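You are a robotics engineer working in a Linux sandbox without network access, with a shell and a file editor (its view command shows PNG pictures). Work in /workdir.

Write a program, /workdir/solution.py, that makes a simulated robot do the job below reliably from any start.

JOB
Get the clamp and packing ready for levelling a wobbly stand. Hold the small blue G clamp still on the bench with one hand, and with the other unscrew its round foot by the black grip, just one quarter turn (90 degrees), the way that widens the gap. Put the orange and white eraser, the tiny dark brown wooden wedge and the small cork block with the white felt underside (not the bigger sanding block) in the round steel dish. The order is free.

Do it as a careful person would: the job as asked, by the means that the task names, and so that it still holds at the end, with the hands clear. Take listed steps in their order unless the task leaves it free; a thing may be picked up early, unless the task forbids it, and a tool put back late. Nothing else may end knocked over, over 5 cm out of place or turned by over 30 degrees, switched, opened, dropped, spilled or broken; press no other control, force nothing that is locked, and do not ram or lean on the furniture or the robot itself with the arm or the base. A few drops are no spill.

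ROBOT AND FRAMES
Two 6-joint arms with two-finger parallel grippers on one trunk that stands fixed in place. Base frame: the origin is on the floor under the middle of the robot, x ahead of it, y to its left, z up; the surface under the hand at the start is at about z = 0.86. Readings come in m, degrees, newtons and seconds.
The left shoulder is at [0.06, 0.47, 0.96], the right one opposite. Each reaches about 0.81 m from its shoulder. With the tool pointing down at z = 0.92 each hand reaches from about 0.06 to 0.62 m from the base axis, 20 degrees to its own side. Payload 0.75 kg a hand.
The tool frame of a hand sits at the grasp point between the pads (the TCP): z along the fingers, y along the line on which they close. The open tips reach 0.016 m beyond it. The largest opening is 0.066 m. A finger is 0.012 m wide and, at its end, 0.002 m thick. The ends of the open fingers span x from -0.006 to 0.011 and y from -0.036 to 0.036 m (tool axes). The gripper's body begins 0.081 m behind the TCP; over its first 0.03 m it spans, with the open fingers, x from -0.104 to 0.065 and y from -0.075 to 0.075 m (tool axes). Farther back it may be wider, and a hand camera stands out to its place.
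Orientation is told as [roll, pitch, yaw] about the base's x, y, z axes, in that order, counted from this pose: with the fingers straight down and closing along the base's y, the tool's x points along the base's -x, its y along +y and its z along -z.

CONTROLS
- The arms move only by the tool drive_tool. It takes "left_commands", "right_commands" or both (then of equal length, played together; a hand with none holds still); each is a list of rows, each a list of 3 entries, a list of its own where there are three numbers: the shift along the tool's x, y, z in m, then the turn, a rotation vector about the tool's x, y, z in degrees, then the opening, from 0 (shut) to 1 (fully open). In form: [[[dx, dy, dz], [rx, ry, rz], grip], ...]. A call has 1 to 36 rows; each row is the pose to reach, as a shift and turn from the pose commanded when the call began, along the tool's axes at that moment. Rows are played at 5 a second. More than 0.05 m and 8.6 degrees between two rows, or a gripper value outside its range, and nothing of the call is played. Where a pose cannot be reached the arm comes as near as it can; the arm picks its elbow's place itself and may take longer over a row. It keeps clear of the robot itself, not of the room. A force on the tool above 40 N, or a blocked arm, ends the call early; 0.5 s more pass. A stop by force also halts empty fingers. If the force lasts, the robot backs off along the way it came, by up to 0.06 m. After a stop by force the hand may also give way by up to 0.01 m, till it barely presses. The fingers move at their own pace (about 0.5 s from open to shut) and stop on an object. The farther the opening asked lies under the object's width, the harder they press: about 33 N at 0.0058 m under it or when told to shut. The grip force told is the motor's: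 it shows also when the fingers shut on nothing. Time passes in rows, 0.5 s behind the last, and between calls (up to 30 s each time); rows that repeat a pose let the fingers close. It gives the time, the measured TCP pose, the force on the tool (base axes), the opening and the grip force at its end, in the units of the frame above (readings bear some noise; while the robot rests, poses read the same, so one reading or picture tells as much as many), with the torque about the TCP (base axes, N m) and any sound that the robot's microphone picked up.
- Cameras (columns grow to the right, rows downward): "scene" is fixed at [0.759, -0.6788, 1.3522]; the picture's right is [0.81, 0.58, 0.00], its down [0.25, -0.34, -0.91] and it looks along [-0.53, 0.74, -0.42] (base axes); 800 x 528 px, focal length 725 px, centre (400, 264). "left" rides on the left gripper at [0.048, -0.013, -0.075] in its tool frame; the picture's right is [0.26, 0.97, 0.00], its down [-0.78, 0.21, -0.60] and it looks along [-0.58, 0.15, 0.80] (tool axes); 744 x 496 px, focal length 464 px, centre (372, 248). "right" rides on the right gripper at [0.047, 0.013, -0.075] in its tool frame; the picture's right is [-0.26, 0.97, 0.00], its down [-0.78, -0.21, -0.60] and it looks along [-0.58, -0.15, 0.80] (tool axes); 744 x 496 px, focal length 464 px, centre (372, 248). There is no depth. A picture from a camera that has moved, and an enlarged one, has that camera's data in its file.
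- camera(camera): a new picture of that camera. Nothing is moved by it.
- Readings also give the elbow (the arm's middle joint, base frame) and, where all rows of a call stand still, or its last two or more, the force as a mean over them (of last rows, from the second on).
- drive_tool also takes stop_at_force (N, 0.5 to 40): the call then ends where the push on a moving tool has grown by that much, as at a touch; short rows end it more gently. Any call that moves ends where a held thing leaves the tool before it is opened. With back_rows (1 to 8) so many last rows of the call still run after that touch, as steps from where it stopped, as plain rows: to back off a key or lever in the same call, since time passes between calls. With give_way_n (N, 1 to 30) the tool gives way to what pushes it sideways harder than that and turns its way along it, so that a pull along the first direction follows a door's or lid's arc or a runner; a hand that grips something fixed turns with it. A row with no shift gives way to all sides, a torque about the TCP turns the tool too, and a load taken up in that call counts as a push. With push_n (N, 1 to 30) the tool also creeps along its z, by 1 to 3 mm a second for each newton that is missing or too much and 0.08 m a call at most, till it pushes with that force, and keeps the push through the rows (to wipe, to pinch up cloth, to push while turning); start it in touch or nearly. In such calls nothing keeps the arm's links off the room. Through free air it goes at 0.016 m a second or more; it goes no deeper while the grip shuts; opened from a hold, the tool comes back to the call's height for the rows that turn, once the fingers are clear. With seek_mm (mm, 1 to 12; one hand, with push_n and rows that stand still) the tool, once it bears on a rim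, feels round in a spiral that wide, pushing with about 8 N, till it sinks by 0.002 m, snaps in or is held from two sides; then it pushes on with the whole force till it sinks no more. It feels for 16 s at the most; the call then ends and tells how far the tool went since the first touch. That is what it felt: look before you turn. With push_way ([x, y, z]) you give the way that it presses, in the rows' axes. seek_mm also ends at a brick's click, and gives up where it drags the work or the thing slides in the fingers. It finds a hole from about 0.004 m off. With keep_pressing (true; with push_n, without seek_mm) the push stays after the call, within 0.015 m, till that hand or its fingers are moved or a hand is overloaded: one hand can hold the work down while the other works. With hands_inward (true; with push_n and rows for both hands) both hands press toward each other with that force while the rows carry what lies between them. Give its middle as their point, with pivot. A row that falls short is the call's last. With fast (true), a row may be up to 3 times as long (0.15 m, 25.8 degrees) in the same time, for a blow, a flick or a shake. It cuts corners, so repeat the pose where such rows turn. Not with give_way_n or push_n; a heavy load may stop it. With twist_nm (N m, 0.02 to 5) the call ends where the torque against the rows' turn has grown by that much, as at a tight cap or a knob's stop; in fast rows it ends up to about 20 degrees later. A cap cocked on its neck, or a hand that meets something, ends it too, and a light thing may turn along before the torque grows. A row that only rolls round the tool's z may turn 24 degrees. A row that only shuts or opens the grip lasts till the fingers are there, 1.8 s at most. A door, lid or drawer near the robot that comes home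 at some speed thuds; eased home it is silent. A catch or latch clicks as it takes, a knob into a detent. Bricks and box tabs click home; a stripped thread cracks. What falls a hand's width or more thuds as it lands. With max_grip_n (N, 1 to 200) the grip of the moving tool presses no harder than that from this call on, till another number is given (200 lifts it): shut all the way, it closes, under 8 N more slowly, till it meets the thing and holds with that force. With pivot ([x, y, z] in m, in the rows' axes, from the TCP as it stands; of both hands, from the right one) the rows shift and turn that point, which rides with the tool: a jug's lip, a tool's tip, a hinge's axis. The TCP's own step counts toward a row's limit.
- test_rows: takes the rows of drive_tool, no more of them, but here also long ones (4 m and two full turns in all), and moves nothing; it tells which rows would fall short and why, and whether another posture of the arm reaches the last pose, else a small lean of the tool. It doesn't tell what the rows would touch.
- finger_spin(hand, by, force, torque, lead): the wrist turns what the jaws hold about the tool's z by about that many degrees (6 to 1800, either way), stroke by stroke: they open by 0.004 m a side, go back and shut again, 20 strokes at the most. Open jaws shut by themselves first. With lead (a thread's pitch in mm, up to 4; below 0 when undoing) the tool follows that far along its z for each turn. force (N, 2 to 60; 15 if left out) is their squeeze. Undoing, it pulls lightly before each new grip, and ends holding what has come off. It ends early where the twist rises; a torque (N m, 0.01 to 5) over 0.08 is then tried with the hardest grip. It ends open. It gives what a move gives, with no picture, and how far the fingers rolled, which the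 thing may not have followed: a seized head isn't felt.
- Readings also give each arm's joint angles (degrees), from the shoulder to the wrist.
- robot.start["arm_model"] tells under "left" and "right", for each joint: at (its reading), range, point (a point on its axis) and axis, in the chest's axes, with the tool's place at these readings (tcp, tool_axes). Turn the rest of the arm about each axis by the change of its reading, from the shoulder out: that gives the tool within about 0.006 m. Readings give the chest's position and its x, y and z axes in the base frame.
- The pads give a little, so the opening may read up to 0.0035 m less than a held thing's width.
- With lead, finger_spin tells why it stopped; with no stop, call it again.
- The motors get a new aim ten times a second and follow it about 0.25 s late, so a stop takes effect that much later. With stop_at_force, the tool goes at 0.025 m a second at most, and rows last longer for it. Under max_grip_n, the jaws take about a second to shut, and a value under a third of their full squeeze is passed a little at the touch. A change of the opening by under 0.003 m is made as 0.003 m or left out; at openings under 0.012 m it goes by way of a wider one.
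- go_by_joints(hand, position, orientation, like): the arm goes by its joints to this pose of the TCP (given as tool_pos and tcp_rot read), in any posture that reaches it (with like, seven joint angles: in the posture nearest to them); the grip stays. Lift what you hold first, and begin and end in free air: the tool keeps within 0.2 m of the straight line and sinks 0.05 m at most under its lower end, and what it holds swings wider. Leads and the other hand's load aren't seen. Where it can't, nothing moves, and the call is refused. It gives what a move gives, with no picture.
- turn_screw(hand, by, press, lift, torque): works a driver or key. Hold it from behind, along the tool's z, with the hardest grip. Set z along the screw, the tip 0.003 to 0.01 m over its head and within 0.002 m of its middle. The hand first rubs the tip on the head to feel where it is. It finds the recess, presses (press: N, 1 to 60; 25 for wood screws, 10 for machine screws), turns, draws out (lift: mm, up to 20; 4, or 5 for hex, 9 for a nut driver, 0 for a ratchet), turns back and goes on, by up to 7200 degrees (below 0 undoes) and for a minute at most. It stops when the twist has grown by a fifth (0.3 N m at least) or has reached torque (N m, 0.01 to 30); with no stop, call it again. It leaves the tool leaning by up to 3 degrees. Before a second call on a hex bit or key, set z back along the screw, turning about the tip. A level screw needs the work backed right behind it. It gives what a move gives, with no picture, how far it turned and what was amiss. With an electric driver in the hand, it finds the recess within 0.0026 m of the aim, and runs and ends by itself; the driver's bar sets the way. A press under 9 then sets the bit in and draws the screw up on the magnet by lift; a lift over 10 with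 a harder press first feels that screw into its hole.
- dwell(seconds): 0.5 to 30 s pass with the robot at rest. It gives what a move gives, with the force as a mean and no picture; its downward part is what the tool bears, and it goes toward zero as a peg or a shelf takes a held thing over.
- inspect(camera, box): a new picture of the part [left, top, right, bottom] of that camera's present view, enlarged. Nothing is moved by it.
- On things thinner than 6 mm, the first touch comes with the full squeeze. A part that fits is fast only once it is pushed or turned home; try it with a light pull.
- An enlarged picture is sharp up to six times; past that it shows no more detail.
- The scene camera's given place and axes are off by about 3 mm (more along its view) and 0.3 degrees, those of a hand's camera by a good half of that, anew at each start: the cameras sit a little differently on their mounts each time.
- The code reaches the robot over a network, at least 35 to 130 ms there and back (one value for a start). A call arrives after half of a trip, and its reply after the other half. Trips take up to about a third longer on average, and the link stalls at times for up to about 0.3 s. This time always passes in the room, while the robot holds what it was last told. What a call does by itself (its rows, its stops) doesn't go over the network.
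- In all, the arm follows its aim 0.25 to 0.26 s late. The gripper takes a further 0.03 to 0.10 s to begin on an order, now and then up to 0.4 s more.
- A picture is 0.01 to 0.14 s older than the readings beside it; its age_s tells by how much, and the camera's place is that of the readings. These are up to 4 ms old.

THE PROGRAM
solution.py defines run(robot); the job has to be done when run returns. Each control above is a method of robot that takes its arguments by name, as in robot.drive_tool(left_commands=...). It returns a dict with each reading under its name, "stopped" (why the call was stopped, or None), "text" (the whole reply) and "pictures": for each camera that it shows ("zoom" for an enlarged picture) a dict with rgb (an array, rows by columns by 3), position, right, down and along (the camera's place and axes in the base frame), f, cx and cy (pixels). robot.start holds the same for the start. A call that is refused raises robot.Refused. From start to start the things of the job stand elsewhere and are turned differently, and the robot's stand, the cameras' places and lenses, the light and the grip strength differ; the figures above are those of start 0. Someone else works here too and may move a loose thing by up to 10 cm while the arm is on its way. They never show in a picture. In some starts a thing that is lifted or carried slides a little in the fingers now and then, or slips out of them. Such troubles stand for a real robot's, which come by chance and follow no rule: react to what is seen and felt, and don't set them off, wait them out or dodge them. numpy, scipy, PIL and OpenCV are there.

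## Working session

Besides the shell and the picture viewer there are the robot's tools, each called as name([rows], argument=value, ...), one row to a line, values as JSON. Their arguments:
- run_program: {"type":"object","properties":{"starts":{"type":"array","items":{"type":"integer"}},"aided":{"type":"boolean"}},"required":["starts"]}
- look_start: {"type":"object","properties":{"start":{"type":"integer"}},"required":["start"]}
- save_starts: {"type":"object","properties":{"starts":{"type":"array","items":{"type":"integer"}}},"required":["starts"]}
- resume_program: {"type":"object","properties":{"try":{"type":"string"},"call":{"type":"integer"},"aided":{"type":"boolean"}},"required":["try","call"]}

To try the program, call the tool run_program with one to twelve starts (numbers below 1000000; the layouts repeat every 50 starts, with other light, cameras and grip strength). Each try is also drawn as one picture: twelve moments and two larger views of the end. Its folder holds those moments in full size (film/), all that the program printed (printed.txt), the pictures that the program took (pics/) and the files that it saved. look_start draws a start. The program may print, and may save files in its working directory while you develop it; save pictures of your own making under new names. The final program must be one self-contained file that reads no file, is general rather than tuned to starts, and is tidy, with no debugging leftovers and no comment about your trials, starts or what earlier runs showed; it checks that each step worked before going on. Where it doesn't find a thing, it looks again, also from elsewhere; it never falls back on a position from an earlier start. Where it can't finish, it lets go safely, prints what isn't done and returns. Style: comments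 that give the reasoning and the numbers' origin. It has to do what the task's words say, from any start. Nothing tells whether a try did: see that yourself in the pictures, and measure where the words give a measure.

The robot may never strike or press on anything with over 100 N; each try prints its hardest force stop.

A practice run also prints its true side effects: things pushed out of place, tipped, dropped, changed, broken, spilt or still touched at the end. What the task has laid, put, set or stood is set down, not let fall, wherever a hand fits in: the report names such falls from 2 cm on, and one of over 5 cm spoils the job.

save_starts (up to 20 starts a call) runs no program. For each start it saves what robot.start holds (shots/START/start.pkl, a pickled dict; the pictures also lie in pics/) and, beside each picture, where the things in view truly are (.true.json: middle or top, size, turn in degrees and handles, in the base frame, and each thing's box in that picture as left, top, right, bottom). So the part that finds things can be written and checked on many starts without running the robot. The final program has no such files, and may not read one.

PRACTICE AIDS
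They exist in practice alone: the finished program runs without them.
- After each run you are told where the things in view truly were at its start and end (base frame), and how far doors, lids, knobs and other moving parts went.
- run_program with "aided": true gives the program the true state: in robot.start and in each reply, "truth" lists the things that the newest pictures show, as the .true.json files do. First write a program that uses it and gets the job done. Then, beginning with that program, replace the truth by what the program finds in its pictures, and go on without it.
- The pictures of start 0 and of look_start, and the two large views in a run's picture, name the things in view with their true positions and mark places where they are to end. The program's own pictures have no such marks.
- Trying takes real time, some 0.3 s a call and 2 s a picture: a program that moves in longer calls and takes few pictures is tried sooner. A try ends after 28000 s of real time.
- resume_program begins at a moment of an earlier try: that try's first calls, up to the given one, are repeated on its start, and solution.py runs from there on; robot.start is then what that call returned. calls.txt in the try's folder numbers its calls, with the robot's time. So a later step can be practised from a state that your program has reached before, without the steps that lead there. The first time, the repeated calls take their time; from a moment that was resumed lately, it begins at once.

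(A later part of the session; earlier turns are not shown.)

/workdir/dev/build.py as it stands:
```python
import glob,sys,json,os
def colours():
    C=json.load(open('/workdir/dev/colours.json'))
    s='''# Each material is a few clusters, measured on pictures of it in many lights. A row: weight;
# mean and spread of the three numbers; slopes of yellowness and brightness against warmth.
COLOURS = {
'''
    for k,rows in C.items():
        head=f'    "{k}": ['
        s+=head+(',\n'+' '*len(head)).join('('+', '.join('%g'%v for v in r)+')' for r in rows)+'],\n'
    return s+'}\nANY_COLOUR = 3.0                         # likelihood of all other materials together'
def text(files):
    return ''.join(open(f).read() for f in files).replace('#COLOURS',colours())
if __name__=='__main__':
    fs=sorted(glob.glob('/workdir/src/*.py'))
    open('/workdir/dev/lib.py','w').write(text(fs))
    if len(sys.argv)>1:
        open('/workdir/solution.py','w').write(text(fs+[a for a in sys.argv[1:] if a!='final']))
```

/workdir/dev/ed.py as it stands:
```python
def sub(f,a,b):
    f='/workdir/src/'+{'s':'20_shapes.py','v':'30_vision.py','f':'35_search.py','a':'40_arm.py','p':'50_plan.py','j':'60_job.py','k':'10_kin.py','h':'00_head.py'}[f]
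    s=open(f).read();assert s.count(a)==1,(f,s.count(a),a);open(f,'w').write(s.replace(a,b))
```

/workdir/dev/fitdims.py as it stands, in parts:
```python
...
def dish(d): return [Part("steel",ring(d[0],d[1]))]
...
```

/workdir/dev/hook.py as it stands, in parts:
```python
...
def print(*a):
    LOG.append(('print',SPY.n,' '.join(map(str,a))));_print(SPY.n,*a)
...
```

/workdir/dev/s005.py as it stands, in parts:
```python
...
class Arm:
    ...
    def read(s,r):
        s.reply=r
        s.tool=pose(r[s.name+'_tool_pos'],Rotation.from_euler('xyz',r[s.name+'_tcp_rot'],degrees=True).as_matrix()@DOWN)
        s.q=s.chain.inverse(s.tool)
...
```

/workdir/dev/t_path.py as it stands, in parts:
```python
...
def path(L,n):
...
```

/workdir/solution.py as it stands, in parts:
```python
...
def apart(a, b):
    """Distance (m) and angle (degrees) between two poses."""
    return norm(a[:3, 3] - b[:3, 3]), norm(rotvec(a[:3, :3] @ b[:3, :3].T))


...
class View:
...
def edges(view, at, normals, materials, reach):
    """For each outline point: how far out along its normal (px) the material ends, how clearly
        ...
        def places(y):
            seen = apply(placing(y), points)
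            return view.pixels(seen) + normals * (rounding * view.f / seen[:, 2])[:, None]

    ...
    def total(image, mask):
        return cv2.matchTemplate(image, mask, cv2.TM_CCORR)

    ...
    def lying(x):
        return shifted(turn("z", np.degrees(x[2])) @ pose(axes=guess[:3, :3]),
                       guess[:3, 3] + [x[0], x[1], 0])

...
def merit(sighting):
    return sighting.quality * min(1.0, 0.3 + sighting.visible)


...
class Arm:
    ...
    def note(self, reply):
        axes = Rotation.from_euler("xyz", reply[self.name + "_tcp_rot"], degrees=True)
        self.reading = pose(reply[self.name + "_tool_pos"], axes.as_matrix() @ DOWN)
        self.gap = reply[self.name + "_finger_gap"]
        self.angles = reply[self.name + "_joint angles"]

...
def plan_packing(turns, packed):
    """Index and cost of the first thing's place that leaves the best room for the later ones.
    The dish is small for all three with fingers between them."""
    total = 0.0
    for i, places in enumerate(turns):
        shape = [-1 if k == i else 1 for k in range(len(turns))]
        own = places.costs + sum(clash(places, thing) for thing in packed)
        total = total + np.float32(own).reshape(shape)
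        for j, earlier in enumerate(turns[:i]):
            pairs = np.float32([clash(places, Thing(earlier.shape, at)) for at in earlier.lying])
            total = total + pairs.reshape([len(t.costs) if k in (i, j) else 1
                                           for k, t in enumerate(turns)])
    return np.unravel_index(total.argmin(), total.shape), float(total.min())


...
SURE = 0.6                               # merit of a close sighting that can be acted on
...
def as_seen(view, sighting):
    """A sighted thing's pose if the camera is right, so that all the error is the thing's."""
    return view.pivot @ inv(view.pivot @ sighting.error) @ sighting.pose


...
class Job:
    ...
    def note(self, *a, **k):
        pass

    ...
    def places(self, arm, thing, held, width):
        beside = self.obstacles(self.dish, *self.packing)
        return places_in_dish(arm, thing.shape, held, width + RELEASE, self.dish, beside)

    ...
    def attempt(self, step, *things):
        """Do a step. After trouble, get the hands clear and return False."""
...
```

```bash
cd /workdir; sed -n 1,330p src/60_job.py
```

```text
# -------------------------------------------------------------------------- job
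SURE = 0.6                               # merit of a close sighting that can be acted on
CLEAR = 0.7                              # quality of a fit that no wrong one comes up to
CARRY_HEIGHT = BENCH + DISH_HEIGHT + 0.018      # of a carried thing's underside
RELEASE = 0.007                          # how much wider than a thing the fingers open to let go
QUARTER_TURN, STROKE = 90.0, 22.5        # the hand can't roll far so near the bench
SWERVES = (0, 25, -25)                   # after a miss the camera looks from another side,
STEEPER = (0, 0, 15, 30)                 # and after more of them the hand comes in steeper
TRIES = 6                                # for each step of the job


def corrected(view, sighting):
    """Put a hand's view where a sighting says that it truly is."""
    tool = view.pivot @ sighting.error
    view.camera, view.pivot = tool @ inv(view.pivot) @ view.camera, tool


def as_seen(view, sighting):
    """A sighted thing's pose if the camera is right, so that all the error is the thing's."""
    return view.pivot @ inv(view.pivot @ sighting.error) @ sighting.pose


def station(tool, index=0):
    return tool @ pose(STATIONS[index] * BACK)


class Job:
    def __init__(self, robot):
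        self.robot, self.woods = robot, []
        self.arms = self.left, self.right = Arm(robot, "left"), Arm(robot, "right")
        self.clamp, self.dish = Thing(CLAMP), Thing(DISH)
        # The low things go in first: the fingers that bring the block can then pass over them.
        self.packing = [Thing(ERASER), Thing(WEDGE), Thing(BLOCK)]
        self.busy = self.left            # the arm that is out over the bench
        self.tries = collections.Counter()
        self.misses = 0                  # looks that have failed in this step
        self.way_back = None             # the hand's pose and error where its load was taken up
        self.clamp_place = None          # its pose at the start
        self.first_angle, self.angle = None, 0.0         # of the grip about the screw
        self.turned = False

    def other(self, arm):
        return self.right if arm is self.left else self.left

    def nearer(self, thing):
        return min(self.arms, key=lambda arm: arm.distance(thing.middle))

    def obstacles(self, *but):
        return [thing for thing in [self.clamp, self.dish] + self.packing
                if thing.pose is not None and not thing.packed and thing not in but]

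    def in_dish(self, spot):
        return self.dish.pose is not None and norm((spot - self.dish.middle)[:2]) < MOUTH_RADIUS

    def note(self, *a, **k):
        pass

    # ---- looking
    def scene_view(self):
        picture = self.robot.camera(camera="scene")["pictures"]["scene"]
        return View(picture, self.woods, [arm.covers() for arm in self.arms])

    def hand_view(self, arm):
        return arm.view([self.other(arm).covers()])

    def search_bench(self, view, thing, reach=np.inf):
        """Sightings within this reach of the camera. The dish's mirror images are left out."""
        return search(view, thing.shape, BENCH,
                      lambda spot: (norm(spot - view.camera[:3, 3]) < reach
                                    and (thing is self.dish or not self.in_dish(spot))))

    def locate(self, arm, view, thing, known=False):
        """A sighting near the camera: where the thing was or, failing that, elsewhere. One that
        is known to be there needs less proof: it may be half out of the picture, or in glare."""
        sighting = sight(view, thing.shape.parts, thing.pose)
        # The hand's error may have put the first guess too far off for that.
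        for shift, reach in [(0, 0.028)] + [(shift, 0.016) for shift in ring(0.018, 0, 6)]:
            if sighting.quality < CLEAR:
                rival = sight(view, thing.shape.parts, shifted(thing.pose, shift), reach=reach)
                sighting = rival if merit(rival) > merit(sighting) + 0.05 else sighting
        good = merit(sighting) > SURE or known and sighting.quality > 0.4 and sighting.visible > 0.1
        if sighting.quality < CLEAR or not good:
            found = self.search_bench(view, thing, 0.4)
            if found and merit(found[0]) > max(SURE, merit(sighting) + 0.05):
                sighting, good = found[0], True
        if good and sighting.quality > SURE:
            arm.learn(view, sighting)
        if thing is self.dish:           # it is round: its heading tells nothing
            sighting = sighting._replace(pose=pose(sighting.pose[:3, 3]))
        return sighting if good else None

    def hover(self, arm, point, distance=0.24):
        """Bring the hand's camera over a point, as steeply as the reach allows. The point then
        shows 7 degrees above the picture's middle, clear of the fingers."""
        axes = hand_axes(arm.heading(point) + SWERVES[self.misses % 3], 0, np.arange(-10, 46, 5.0))
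        ahead = apply(arm.mount, distance * np.array([[0, -0.125, 1]]))[0]
        tools = shifted(axes, point - axes[:, :3, :3] @ ahead)
        tools[:, 2, 3] = np.maximum(tools[:, 2, 3], TRAVEL_HEIGHT)
        slack = arm.chain.slack(tools)
        if slack.max() < 0:
            return False
        self.other(arm).park()
        arm.rise()
        arm.start_afresh()
        self.busy, arm.opening = arm, OPEN
        arm.swing(tools[np.argmax(slack >= min(8, slack.max()))])
        return True

    def look_over(self, arm, thing):
        """Look at a thing from above, and note its neighbours in the same picture. Returns the
        view, or None if the thing isn't there."""
        for _ in range(3):
            aimed = thing.middle
            if not self.hover(arm, aimed):
                return None
            view = self.hand_view(arm)
            sighting = self.locate(arm, view, thing)
            if sighting is None:
                return None
            thing.pose = sighting.pose
            if norm(thing.middle - aimed) < 0.04:
                break
        arm.error = sighting.error
        corrected(view, sighting)
        for neighbour in self.obstacles(thing):
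            if norm(neighbour.middle - thing.middle) < 0.2:
                seen = sight(view, neighbour.shape.parts, neighbour.pose, view.spread / 4)
                if merit(seen) > SURE:
                    neighbour.pose = pose(seen.pose[:3, 3]) if neighbour is self.dish else seen.pose
        return view

    def glimpses(self, thing):
        """Poses worth a close look: from the scene camera, then from above the whole bench."""
        for arm in self.arms:
            arm.park()
        yield from (s.pose for s in self.search_bench(self.scene_view(), thing) if merit(s) > 0.3)
        for y, x in itertools.product((0.28, 0.0, -0.28), (0.55, 0.33)):
            arm = self.left if y >= 0 else self.right
            if self.hover(arm, np.array([x, y, BENCH]), 0.36):
                found = self.search_bench(self.hand_view(arm), thing)
                yield from (s.pose for s in found if merit(s) > 0.5)

    def find(self, thing, arm=None):
        """Get a close view of a thing, where it was last seen or wherever it is now. Without
        an arm given, the nearer one looks. Returns the view."""
        known, tried = [] if thing.pose is None else [thing.pose], []
        for where in itertools.chain(known, self.glimpses(thing)):
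            if sum(apart(where, there)[0] < 0.03 for there in tried) < 2:
                tried.append(where)
                thing.pose = where
                view = self.look_over(arm or self.nearer(thing), thing)
                if view is not None:
                    thing.stowed, thing.missing = None, False
                    return view
                self.misses += 1
        thing.pose, thing.missing = None, True
        raise Trouble(f"the {thing.name} is nowhere to be seen")

    def align(self, arm, thing, again=False):
        """Correct the hand's error by a look at a thing. Returns the view. `again`: a look
        from close by has told most of the error already, and will do if this one is unclear."""
        view = self.hand_view(arm)
        view.spread *= 0.4 if again else 1.0
        sighting = self.locate(arm, view, thing, known=True)
        if sighting is None:
            if again and sight(view, thing.shape.parts, thing.pose).quality > 0.15:
                return view
            self.misses += 1
            raise Trouble(f"the {thing.name} is out of sight")
        shift, angle = apart(sighting.pose, thing.pose)
        if shift > 0.035 or angle > 15:  # more than the errors of two postures can explain
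            thing.pose, self.misses = sighting.pose, self.misses + 1
            raise Trouble(f"the {thing.name} has moved")
        # The rest is put down to the hand, so that the thing keeps its place among the others.
        change = thing.pose @ inv(as_seen(view, sighting))
        arm.error = inv(arm.expected) @ change @ arm.tool
        view.camera, view.pivot = change @ view.camera, change @ view.pivot
        return view

    # ---- taking and letting go
    def approach(self, arm, thing, tool, opening):
        """Come in to a grasp, looking again on the way."""
        arm.swing(station(tool))
        self.align(arm, thing)
        arm.grip(opening)
        arm.straight(station(tool, 1))
        self.align(arm, thing, again=True)
        arm.settle(station(tool, 1), 0.003)
        arm.straight(tool, 0.008, free=False)
        arm.settle(tool)

    def withdraw(self, arm):
        """Let go, and leave by the way of the approach."""
        if arm.opening == 0:
            arm.grip(arm.gap + 0.002 + RELEASE)          # the pads give by 2 mm
        arm.straight(station(arm.tool))

    def recover(self):
        """After trouble: put a load back where it came from, and get both hands clear."""
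        if self.way_back is not None and self.busy.holds():
            arm, (tool, error) = self.busy, self.way_back
            above = arm.raised(tool, tool[2, 3] + CARRY_HEIGHT - BENCH)
            arm.rise(above[2, 3] + 0.01)
            arm.error = error
            arm.swing(above, 0.02)
            arm.straight(tool, 0.008, free=False)
        self.way_back = None
        for arm in (self.right, self.left):
            if arm.tool[2, 3] < BENCH + DISH_HEIGHT:
                if not self.in_dish(arm.tool[:3, 3]):
                    self.withdraw(arm)
                elif arm.opening == 0:
                    arm.grip(arm.gap + RELEASE)
            arm.rise()

    # ---- packing
    def contents(self, view):
        """For each thing the merit of its best sighting in the dish, and its pose by that."""
        mouth = view.hull(DISH.parts[0], inv(view.camera) @ self.dish.pose).astype(np.int32)
        view.covered |= cv2.fillConvexPoly(np.ones_like(view.covered), mouth, 0)
        view.spread /= 2                 # the dish has told where the camera is
        for thing in reversed(self.packing):             # the tall block may hide the others
            found = [(merit(s), s) for s in search(view, thing.shape, FLOOR, self.in_dish)]
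            if thing.stowed is not None and self.in_dish(thing.stowed[:3, 3]):
                stayed = sight(view, thing.shape.parts, thing.stowed)
                found.append((1.2 * merit(stayed), stayed))      # the likelier of two alike
            score, best = max(found, key=lambda f: f[0], default=(0.0, None))
            where = None if best is None else as_seen(view, best)
            self.note("in dish", thing.name, merit=score, due=thing.stowed is not None, at=where)
            if score > 0.4:
                view.cover(thing.shape.parts, where, 2)
            yield thing, score, where

    def check_dish(self):
        """Look into the dish and note what lies in it."""
        for thing, score, where in self.contents(self.find(self.dish, self.busy)):
            # What was put there, or is nowhere else, may be half hidden or leaning and needs less
            # proof. If both hold, it lies under another thing.
            clues = (thing.stowed is not None) + thing.missing
            thing.packed = where is not None and score > (CLEAR, 0.25, -1)[clues]
            if thing.packed:
                thing.pose = thing.stowed = where
            elif thing.pose is not None and self.in_dish(thing.middle):
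                thing.pose = None

    def dish_in_scene(self):
        """The dish's place across the scene camera's line of sight (m), which it tells far better
        than the distance; None if the hand hides the dish."""
        view = self.scene_view()
        found = [sight(view, DISH.parts, self.dish.pose)]
        if merit(found[0]) < SURE:
            found += self.search_bench(view, self.dish)
        best = max(found, key=merit)
        self.note("scene dish", merit=merit(best), visible=best.visible, at=best.pose)
        scale = norm(self.dish.middle - view.camera[:3, 3]) / view.f
        return scale * view.project(best.pose[:3, 3])[0] if merit(best) > 0.5 else None

    def in_hand(self, arm, thing, held):
        """The pose of a thing in the hand, where it may have slid from `held`."""
        view = self.hand_view(arm)
        if not arm.holds():
            raise Trouble(f"the {thing.name} has slipped out")
        # Between the pads it can only shift along the tool's x and z and turn about its y.
        sighting = sight(view, thing.shape.parts, arm.tool @ held,
                         (0.005, 0.0015, 0.004, 0.04, 0.2, 0.05), [1e-4] * 3)
        seen = inv(arm.tool) @ as_seen(view, sighting)
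        self.note("in hand", thing.name, merit=merit(sighting), visible=sighting.visible, change=np.round(apart(seen, held)[0]*1000,1), angle=apart(seen, held)[1])
        return seen if merit(sighting) > SURE else held

    def later_places(self, thing):
        """The ways to set down the other things that are still to come."""
        turns = []
        for later in self.obstacles(thing, self.clamp, self.dish):
            arm = self.nearer(later)
            grasp = plan_pick(arm, later, needed_lean(arm, self.dish.middle), [])
            if grasp.tool is not None:
                turns.append(self.places(arm, later, pinched(later, grasp.tool), grasp.width))
        return [places for places in turns if len(places.costs)]

    def places(self, arm, thing, held, width):
        beside = self.obstacles(self.dish, *self.packing)
        return places_in_dish(arm, thing.shape, held, width + RELEASE, self.dish, beside)

    def plan_place(self, arm, thing, held, width, later, near=None):
        """The hand's pose for setting a thing down, with room left for the later ones. If it
        costs little, the pose is like `near`, for which the hand's error is known."""
        places = self.places(arm, thing, held, width)
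        if not len(places.costs):
            raise Trouble(f"the dish is out of the {arm.name} arm's reach")
        if near is not None:
            places.costs[:] += [np.dot(apart(tool, near), (5, 0.01)) for tool in places.tools]
        (best, *_), cost = plan_packing([places] + later, [t for t in self.packing if t.packed])
        self.note("place", thing.name, cost=cost, lying=places.lying[best], dish=self.dish.pose)
        return places.tools[best]

    def pick(self, arm, thing, grasp):
        """Take a thing up to the carrying height. Returns its pose in the hand."""
        self.approach(arm, thing, grasp.tool, grasp.opening)
        arm.grip(0)
        # A wedge on its side is pinched where it is thinner than its full height.
        if not 0.35 * grasp.width < arm.gap < grasp.width + 0.004:
            raise Trouble(f"the fingers didn't shut squarely on the {thing.name}")
        self.way_back, held = (arm.tool, arm.error), pinched(thing, arm.tool)
        arm.straight(self.over(arm, thing, held, arm.tool))
        return self.in_hand(arm, thing, held)

    def over(self, arm, thing, held, tool):
        """The pose straight above `tool` in which the held thing clears the dish's rim."""
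        lowest = apply(tool @ held, thing.shape.corners)[:, 2].min()
        return arm.raised(tool, tool[2, 3] + CARRY_HEIGHT - lowest)

    def pack(self, thing):
        self.find(thing)
        arm, error_at_thing = self.busy, self.busy.error
        lean = needed_lean(arm, self.dish.middle) - STEEPER[self.misses % 4]
        grasp = plan_pick(arm, thing, lean, self.obstacles(thing))
        if grasp.tool is None:
            raise Trouble(f"the {thing.name} is out of reach")
        # A load hides the dish from the hand's camera. So the empty hand first measures its error
        # over the dish, and the scene camera tells whether the dish is moved after that.
        later = self.later_places(thing)
        tool = self.plan_place(arm, thing, pinched(thing, grasp.tool), grasp.width, later)
        arm.swing(overlook(arm, tool, self.dish))
        for inside, score, where in self.contents(self.align(arm, self.dish)):
            if inside.packed and score > SURE:
                inside.pose = inside.stowed = where
        error_at_dish, before = arm.error, self.dish_in_scene()
        arm.rise()

        arm.error = error_at_thing
```

```bash
cd /workdir; sed -n '331,$p' src/60_job.py
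```

```text
        held = self.pick(arm, thing, grasp)
        arm.rise(self.over(arm, thing, held, arm.tool)[2, 3] + 0.005)
        arm.error = error_at_dish
        arm.swing(self.over(arm, thing, held, tool), 0.02)
        now = self.dish_in_scene()
        if before is not None and now is not None and norm(now - before) > 0.008:
            raise Trouble("the dish has moved")
        held = self.in_hand(arm, thing, held)
        tool = self.plan_place(arm, thing, held, grasp.width, later, tool)
        above = self.over(arm, thing, held, tool)
        arm.swing(above, 0.01)
        arm.straight(shifted(tool, -0.002 * UP), 0.008, free=False)     # 2 mm on, so it touches
        arm.settle(tool, 0.005)
        # If room is short, it may in the end lie on another thing (20 mm), but not on the rim (28).
        if arm.tool[2, 3] - tool[2, 3] > (0.010 if self.tries[thing] < 3 else 0.023):
            raise Trouble(f"the {thing.name} has met something on its way down")
        self.note("down", thing.name, at=arm.tool @ held)
        arm.grip(grasp.width + RELEASE)
        self.way_back = None
        thing.pose = thing.stowed = laid_down(thing.shape, tool @ held)
        arm.straight(above)

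    # ---- the screw
    def hold_clamp(self, obstacles):
        arm, clamp = self.left, self.clamp
        grasp = plan_hold(arm, clamp, obstacles)
        if grasp.tool is None:
            raise Trouble("the clamp is out of the left arm's reach")
        self.approach(arm, clamp, grasp.tool, grasp.opening)
        arm.grip(0)
        if abs(arm.gap - grasp.width) > 0.005:
            raise Trouble("the fingers didn't shut squarely on the clamp")

    def return_clamp(self):
        """The clamp may not end 5 cm or 30 degrees from its place, so if someone has moved it, it
        is slid back. Two sightings differ by up to 3 cm; far more than 10 cm is a wrong one."""
        arm, clamp, place = self.left, self.clamp, self.clamp_place
        shift, angle = apart(clamp.pose, place)
        if (shift > 0.035 or angle > 20) and shift < 0.13 and angle < 50:
            others = self.obstacles(clamp)
            back = clamp.pose @ inv(place)               # the hand needs room at both ends
            self.hold_clamp(others + [Thing(other.shape, back @ other.pose) for other in others])
            arm.follow(line(clamp.pose, place, 0.006, 2) @ inv(clamp.pose) @ arm.tool, free=False)
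            clamp.pose = place
            self.withdraw(arm)
            self.find(clamp, arm)

    def read_grip(self, looks=1):
        """Correct the grip's angle, as it was reckoned from the strokes, by looking at it. Each
        look takes up more of the hand's error, so the later ones count."""
        angles = [grip_angle(self.align(self.right, self.clamp), self.clamp.pose, self.angle)
                  for _ in range(looks)]
        angles = [angle for angle in angles if angle is not None]
        self.note("grip", expected=self.angle, angle=angles[-1] if angles else None)
        if angles:
            self.angle = np.median(angles[-3:])

    def unscrew(self):
        """Hold the clamp with the left hand, and turn the grip in strokes with the right, like a
        person with finger and thumb."""
        arm, clamp = self.right, self.clamp
        self.find(clamp, self.left)
        if self.clamp_place is not None and self.tries[clamp] <= TRIES / 2:
            self.return_clamp()
        others = self.obstacles(clamp)
        strokes = [plan_stroke(arm, clamp, angle, STROKE, others) for angle in (0, STROKE)]
        if not all(np.isfinite(stroke.cost) for stroke in strokes):
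            raise Trouble("the grip is out of the right arm's reach")
        self.hold_clamp(others + [Thing(HAND, at) for stroke in strokes for at in stroke.sweep])
        self.left.follow([shifted(self.left.tool, -0.002 * UP)], free=False)    # bear lightly on it
        others.append(Thing(HAND, self.left.tool))
        arm.opening = OPEN
        arm.swing(arm.raised(station(strokes[0].sweep[0]), TRAVEL_HEIGHT + 0.03))
        arm.straight(station(strokes[0].sweep[0]))
        self.read_grip(looks=4)
        if self.first_angle is None:
            self.first_angle = self.angle
        for _ in range(10):
            left = self.first_angle + QUARTER_TURN - self.angle
            if abs(left) < 3:
                self.turned = True
                break
            by = left / np.ceil(abs(left) / (STROKE + 3))
            stroke = plan_stroke(arm, clamp, self.angle, by, others)
            self.note("stroke", by=by, roll=stroke.roll, lean=stroke.lean, cost=stroke.cost)
            self.approach(arm, clamp, stroke.sweep[0], GRIP_WIDTH + 0.011)
            arm.grip(0)
            if abs(arm.gap - GRIP_WIDTH) > 0.004:
                raise Trouble("the fingers didn't shut squarely on the grip")
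            self.angle += by / 2         # the best guess, should the stroke be cut short
            arm.follow(on_grip(clamp, stroke.roll + np.linspace(0, by, 9)[1:], stroke.lean), False)
            self.angle += by / 2
            self.withdraw(arm)
            arm.grip(OPEN)
            self.read_grip()
        arm.park()
        self.withdraw(self.left)

    # ---- the whole
    def attempt(self, step, *things):
        """Do a step. After trouble, get the hands clear and return False."""
        steps = [lambda: step(*things)] + [self.recover] * 3
        for count, action in enumerate(steps):
            try:
                action()
                return count == 0
            except (Trouble, self.robot.Refused) as trouble:
                print(trouble)
        return False

    def run(self):
        view = View(self.robot.start["pictures"]["scene"], self.woods,
                    [arm.covers() for arm in self.arms])
        for thing in [self.dish, self.clamp] + self.packing:
            found = self.search_bench(view, thing)
            thing.pose = found[0].pose if found and merit(found[0]) > 0.3 else None
        self.clamp_place, tries = self.clamp.pose, self.tries
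        # The dish, being large, tells each arm most about its offsets. And how the later things
        # can be taken decides what room the first one has to leave them.
        _, wedge, block = self.packing
        for look in ((self.dish, self.right), (block,), (wedge,), (self.dish, self.left)):
            self.attempt(self.find, *look)
        while True:
            while tries[self.dish] < TRIES and not self.attempt(self.check_dish):
                tries[self.dish] += 1
            todo = [thing for thing in self.packing if not thing.packed]
            todo += [] if self.turned else [self.clamp]
            left = [thing for thing in todo if tries[thing] < TRIES
                    and (thing is self.clamp or tries[self.dish] < TRIES)]
            if not left:
                break
            # A step that has failed three times waits: another one may clear its way.
            thing = min(left, key=lambda t: tries[t] // 3)
            tries[thing] += 1
            if self.attempt(self.unscrew) if thing is self.clamp else self.attempt(self.pack, thing):
                self.misses = 0
        for arm in self.arms:
            self.attempt(arm.park)
        for thing in todo:
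            print("Not done:", "the quarter turn" if thing is self.clamp
                  else f"the {thing.name} isn't seen in the dish")


def run(robot):
    Job(robot).run()
```

```bash
cd /workdir; cp -r src dev/src_025; cp solution.py dev/sol_025.py; cat dev/ed.py; cat > dev/tidy1.py <<'EOF'
import sys; sys.path.insert(0,'/workdir/dev')
from ed import sub
sub('j','''    def note(self, *a, **k):
        pass

''','')
sub('j','''            self.note("in dish", thing.name, merit=score, due=thing.stowed is not None, at=where)
''','')
sub('j','''        self.note("scene dish", merit=merit(best), visible=best.visible, at=best.pose)
''','')
sub('j','''        seen = inv(arm.tool) @ as_seen(view, sighting)
        self.note("in hand", thing.name, merit=merit(sighting), visible=sighting.visible, change=np.round(apart(seen, held)[0]*1000,1), angle=apart(seen, held)[1])
        return seen if merit(sighting) > SURE else held
''','''        return inv(arm.tool) @ as_seen(view, sighting) if merit(sighting) > SURE else held
''')
sub('j','''        (best, *_), cost = plan_packing([places] + later, [t for t in self.packing if t.packed])
        self.note("place", thing.name, cost=cost, lying=places.lying[best], dish=self.dish.pose)
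        return places.tools[best]
''','''        return places.tools[plan_packing([places] + later, [t for t in self.packing if t.packed])]
''')
sub('p','''    """Index and cost of the first thing's place that leaves the best room for the later ones.
''','''    """Index of the first thing's place that leaves the best room for the later ones.
''')
sub('p','''    return np.unravel_index(total.argmin(), total.shape), float(total.min())
''','''    return np.unravel_index(total.argmin(), total.shape)[0]
''')
sub('j','''        self.note("down", thing.name, at=arm.tool @ held)
''','')
sub('j','''        self.note("grip", expected=self.angle, angle=angles[-1] if angles else None)
''','')
sub('j','''            self.note("stroke", by=by, roll=stroke.roll, lean=stroke.lean, cost=stroke.cost)
''','')
EOF
python dev/tidy1.py; grep -n "note" src/*.py; python dev/build.py final; awk 'length>100{print FILENAME":"FNR": "length": "$0}' solution.py; python -m pyflakes solution.py 2>&1 | head; sed -n '/^COLOURS/,/^ANY/p' solution.py
```

```text
def sub(f,a,b):
    f='/workdir/src/'+{'s':'20_shapes.py','v':'30_vision.py','f':'35_search.py','a':'40_arm.py','p':'50_plan.py','j':'60_job.py','k':'10_kin.py','h':'00_head.py'}[f]
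    s=open(f).read();assert s.count(a)==1,(f,s.count(a),a);open(f,'w').write(s.replace(a,b))
src/40_arm.py:25:        self.note(robot.start)
src/40_arm.py:32:    def note(self, reply):
src/40_arm.py:89:        self.note(reply)
src/60_job.py:107:        """Look at a thing from above, and note its neighbours in the same picture. Returns the
src/60_job.py:231:        """Look into the dish and note what lies in it."""
solution.py:802: 102: HALF_PICTURE = (0.75, 0.5)               # a hand camera's half width and height over its focal length
solution.py:1520: 101:             if self.attempt(self.unscrew) if thing is self.clamp else self.attempt(self.pack, thing):
python3.13: No module named pyflakes
COLOURS = {
    "wood": [(0.12, 0.07, 0, -0.49, 0.054, 0.019, 0.22, 0.27, -0.9),
             (0.54, 0.12, 0.02, -0.11, 0.076, 0.02, 0.15, 0.11, -1.2),
             (2.34, 0.01, 0, -0.02, 0.045, 0.02, 0.13, -0.13, -2.8)],
    "blue": [(0.46, -0.89, -0.32, -0.93, 0.159, 0.046, 0.23, 0.13, -0.1),
             (0.54, -1.07, -0.24, -0.4, 0.123, 0.024, 0.18, -0.04, 0.6)],
    "black": [(0.37, -0.05, -0.05, -1.21, 0.086, 0.028, 0.24, 0.16, -0.9),
              (0.63, -0.34, -0.07, -0.79, 0.06, 0.022, 0.22, -0.1, -2.3)],
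    "orange": [(0.26, 0.91, 0.14, -0.7, 0.184, 0.057, 0.23, 0.51, -0.1),
               (0.74, 0.98, 0.32, -0.33, 0.154, 0.052, 0.12, 0.5, -0.5),
               (0.2, 0.43, 0.04, -0.08, 0.122, 0.049, 0.11, 0.42, -0.4)],
    "white": [(0.17, -0.25, -0.03, -0.28, 0.08, 0.021, 0.29, 0.01, 0.4),
              (0.83, -0.36, -0.03, 0.25, 0.045, 0.017, 0.15, 0, -3.4)],
    "mahogany": [(0.13, 0.4, -0.16, -1.16, 0.122, 0.032, 0.16, 0.07, -1.2),
                 (0.21, 0.21, -0.18, -1.17, 0.067, 0.031, 0.23, -0.03, 0.1),
                 (0.66, 0.16, -0.17, -0.51, 0.067, 0.024, 0.16, -0.03, -2.4)],
    "cork": [(0.11, 0.49, 0.13, -0.8, 0.122, 0.031, 0.15, 0.23, -1.2),
             (0.3, 0.29, 0.1, -0.8, 0.067, 0.025, 0.23, 0.19, 1.3),
             (0.59, 0.19, 0.09, -0.13, 0.05, 0.02, 0.13, 0.29, -2.2)],
    "steel": [(0.11, -0.12, -0.05, -0.6, 0.074, 0.047, 0.22, 0.01, -1.1),
              (0.89, -0.23, -0.02, -0.43, 0.091, 0.024, 0.23, 0.15, -2.1)],
}
ANY_COLOUR = 3.0                         # likelihood of all other materials together
```

```bash
cd /workdir; cat > dev/tidy2.py <<'EOF'
import sys; sys.path.insert(0,'/workdir/dev')
from ed import sub
sub('h','import collections\n','''"""Put the eraser, the wedge and the cork block in the steel dish, and unscrew the G clamp's
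foot by a quarter turn while the other hand holds the clamp on the bench.

Things are found by their colours, and then located by laying a model's outline on a picture's
edges. The hands lie some millimetres and degrees off their readings, so the same fit also tells
where the hand truly is, and each grasp is corrected by a look from close by. A step is checked
by the fingers' opening and by the cameras. If it fails, any load is put back, the hands get
clear, and the step begins anew with a fresh look.

Lengths are in m and angles in degrees unless a comment says otherwise. A pose is a 4 x 4 matrix.
"""
import collections
''')
sub('p','''HALF_PICTURE = (0.75, 0.5)               # a hand camera's half width and height over its focal length
''','''HALF_PICTURE = (0.75, 0.5)               # a hand camera's half width and height, in focal lengths
''')
sub('j','''            if self.attempt(self.unscrew) if thing is self.clamp else self.attempt(self.pack, thing):
''','''            step = (self.unscrew,) if thing is self.clamp else (self.pack, thing)
            if self.attempt(*step):
''')
sub('j','''            except (Trouble, self.robot.Refused) as trouble:
''','''            except (Trouble, self.robot.Refused, np.linalg.LinAlgError) as trouble:
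''')
EOF
python dev/tidy2.py; python dev/build.py final; awk 'length>100{print FILENAME":"FNR": "length": "$0}' solution.py; python - <<'EOF'
import ast,re
s=open('/workdir/solution.py').read();t=ast.parse(s)
names=set()
for n in ast.walk(t):
    if isinstance(n,(ast.FunctionDef,ast.ClassDef)): names.add(n.name)
    if isinstance(n,ast.Name) and isinstance(n.ctx,ast.Store): names.add(n.id)
    if isinstance(n,ast.Attribute) and isinstance(n.ctx,ast.Store): names.add(n.attr)
    if isinstance(n,ast.arg): names.add(n.arg)
for n in sorted(names):
    if len(re.findall(r'\b'+n+r'\b',s))<2: print('unused',n)
EOF
python dev/build.py dev/hook.py; ls runs | sed 's/_start/ /' | awk '{a[$1]=a[$1]" "$2} END{for(k in a) print k":"a[k]}' | sort | tail -8
```

```text
018: 16
019: 16
020: 16
021: 16
022: 16
023: 16 25 26 30 31 32 33 34 66 75
024: 31 51 53 57 62 72 80 81
025: 102 104 109 111 114 117 120 123 128 133 51 72
```

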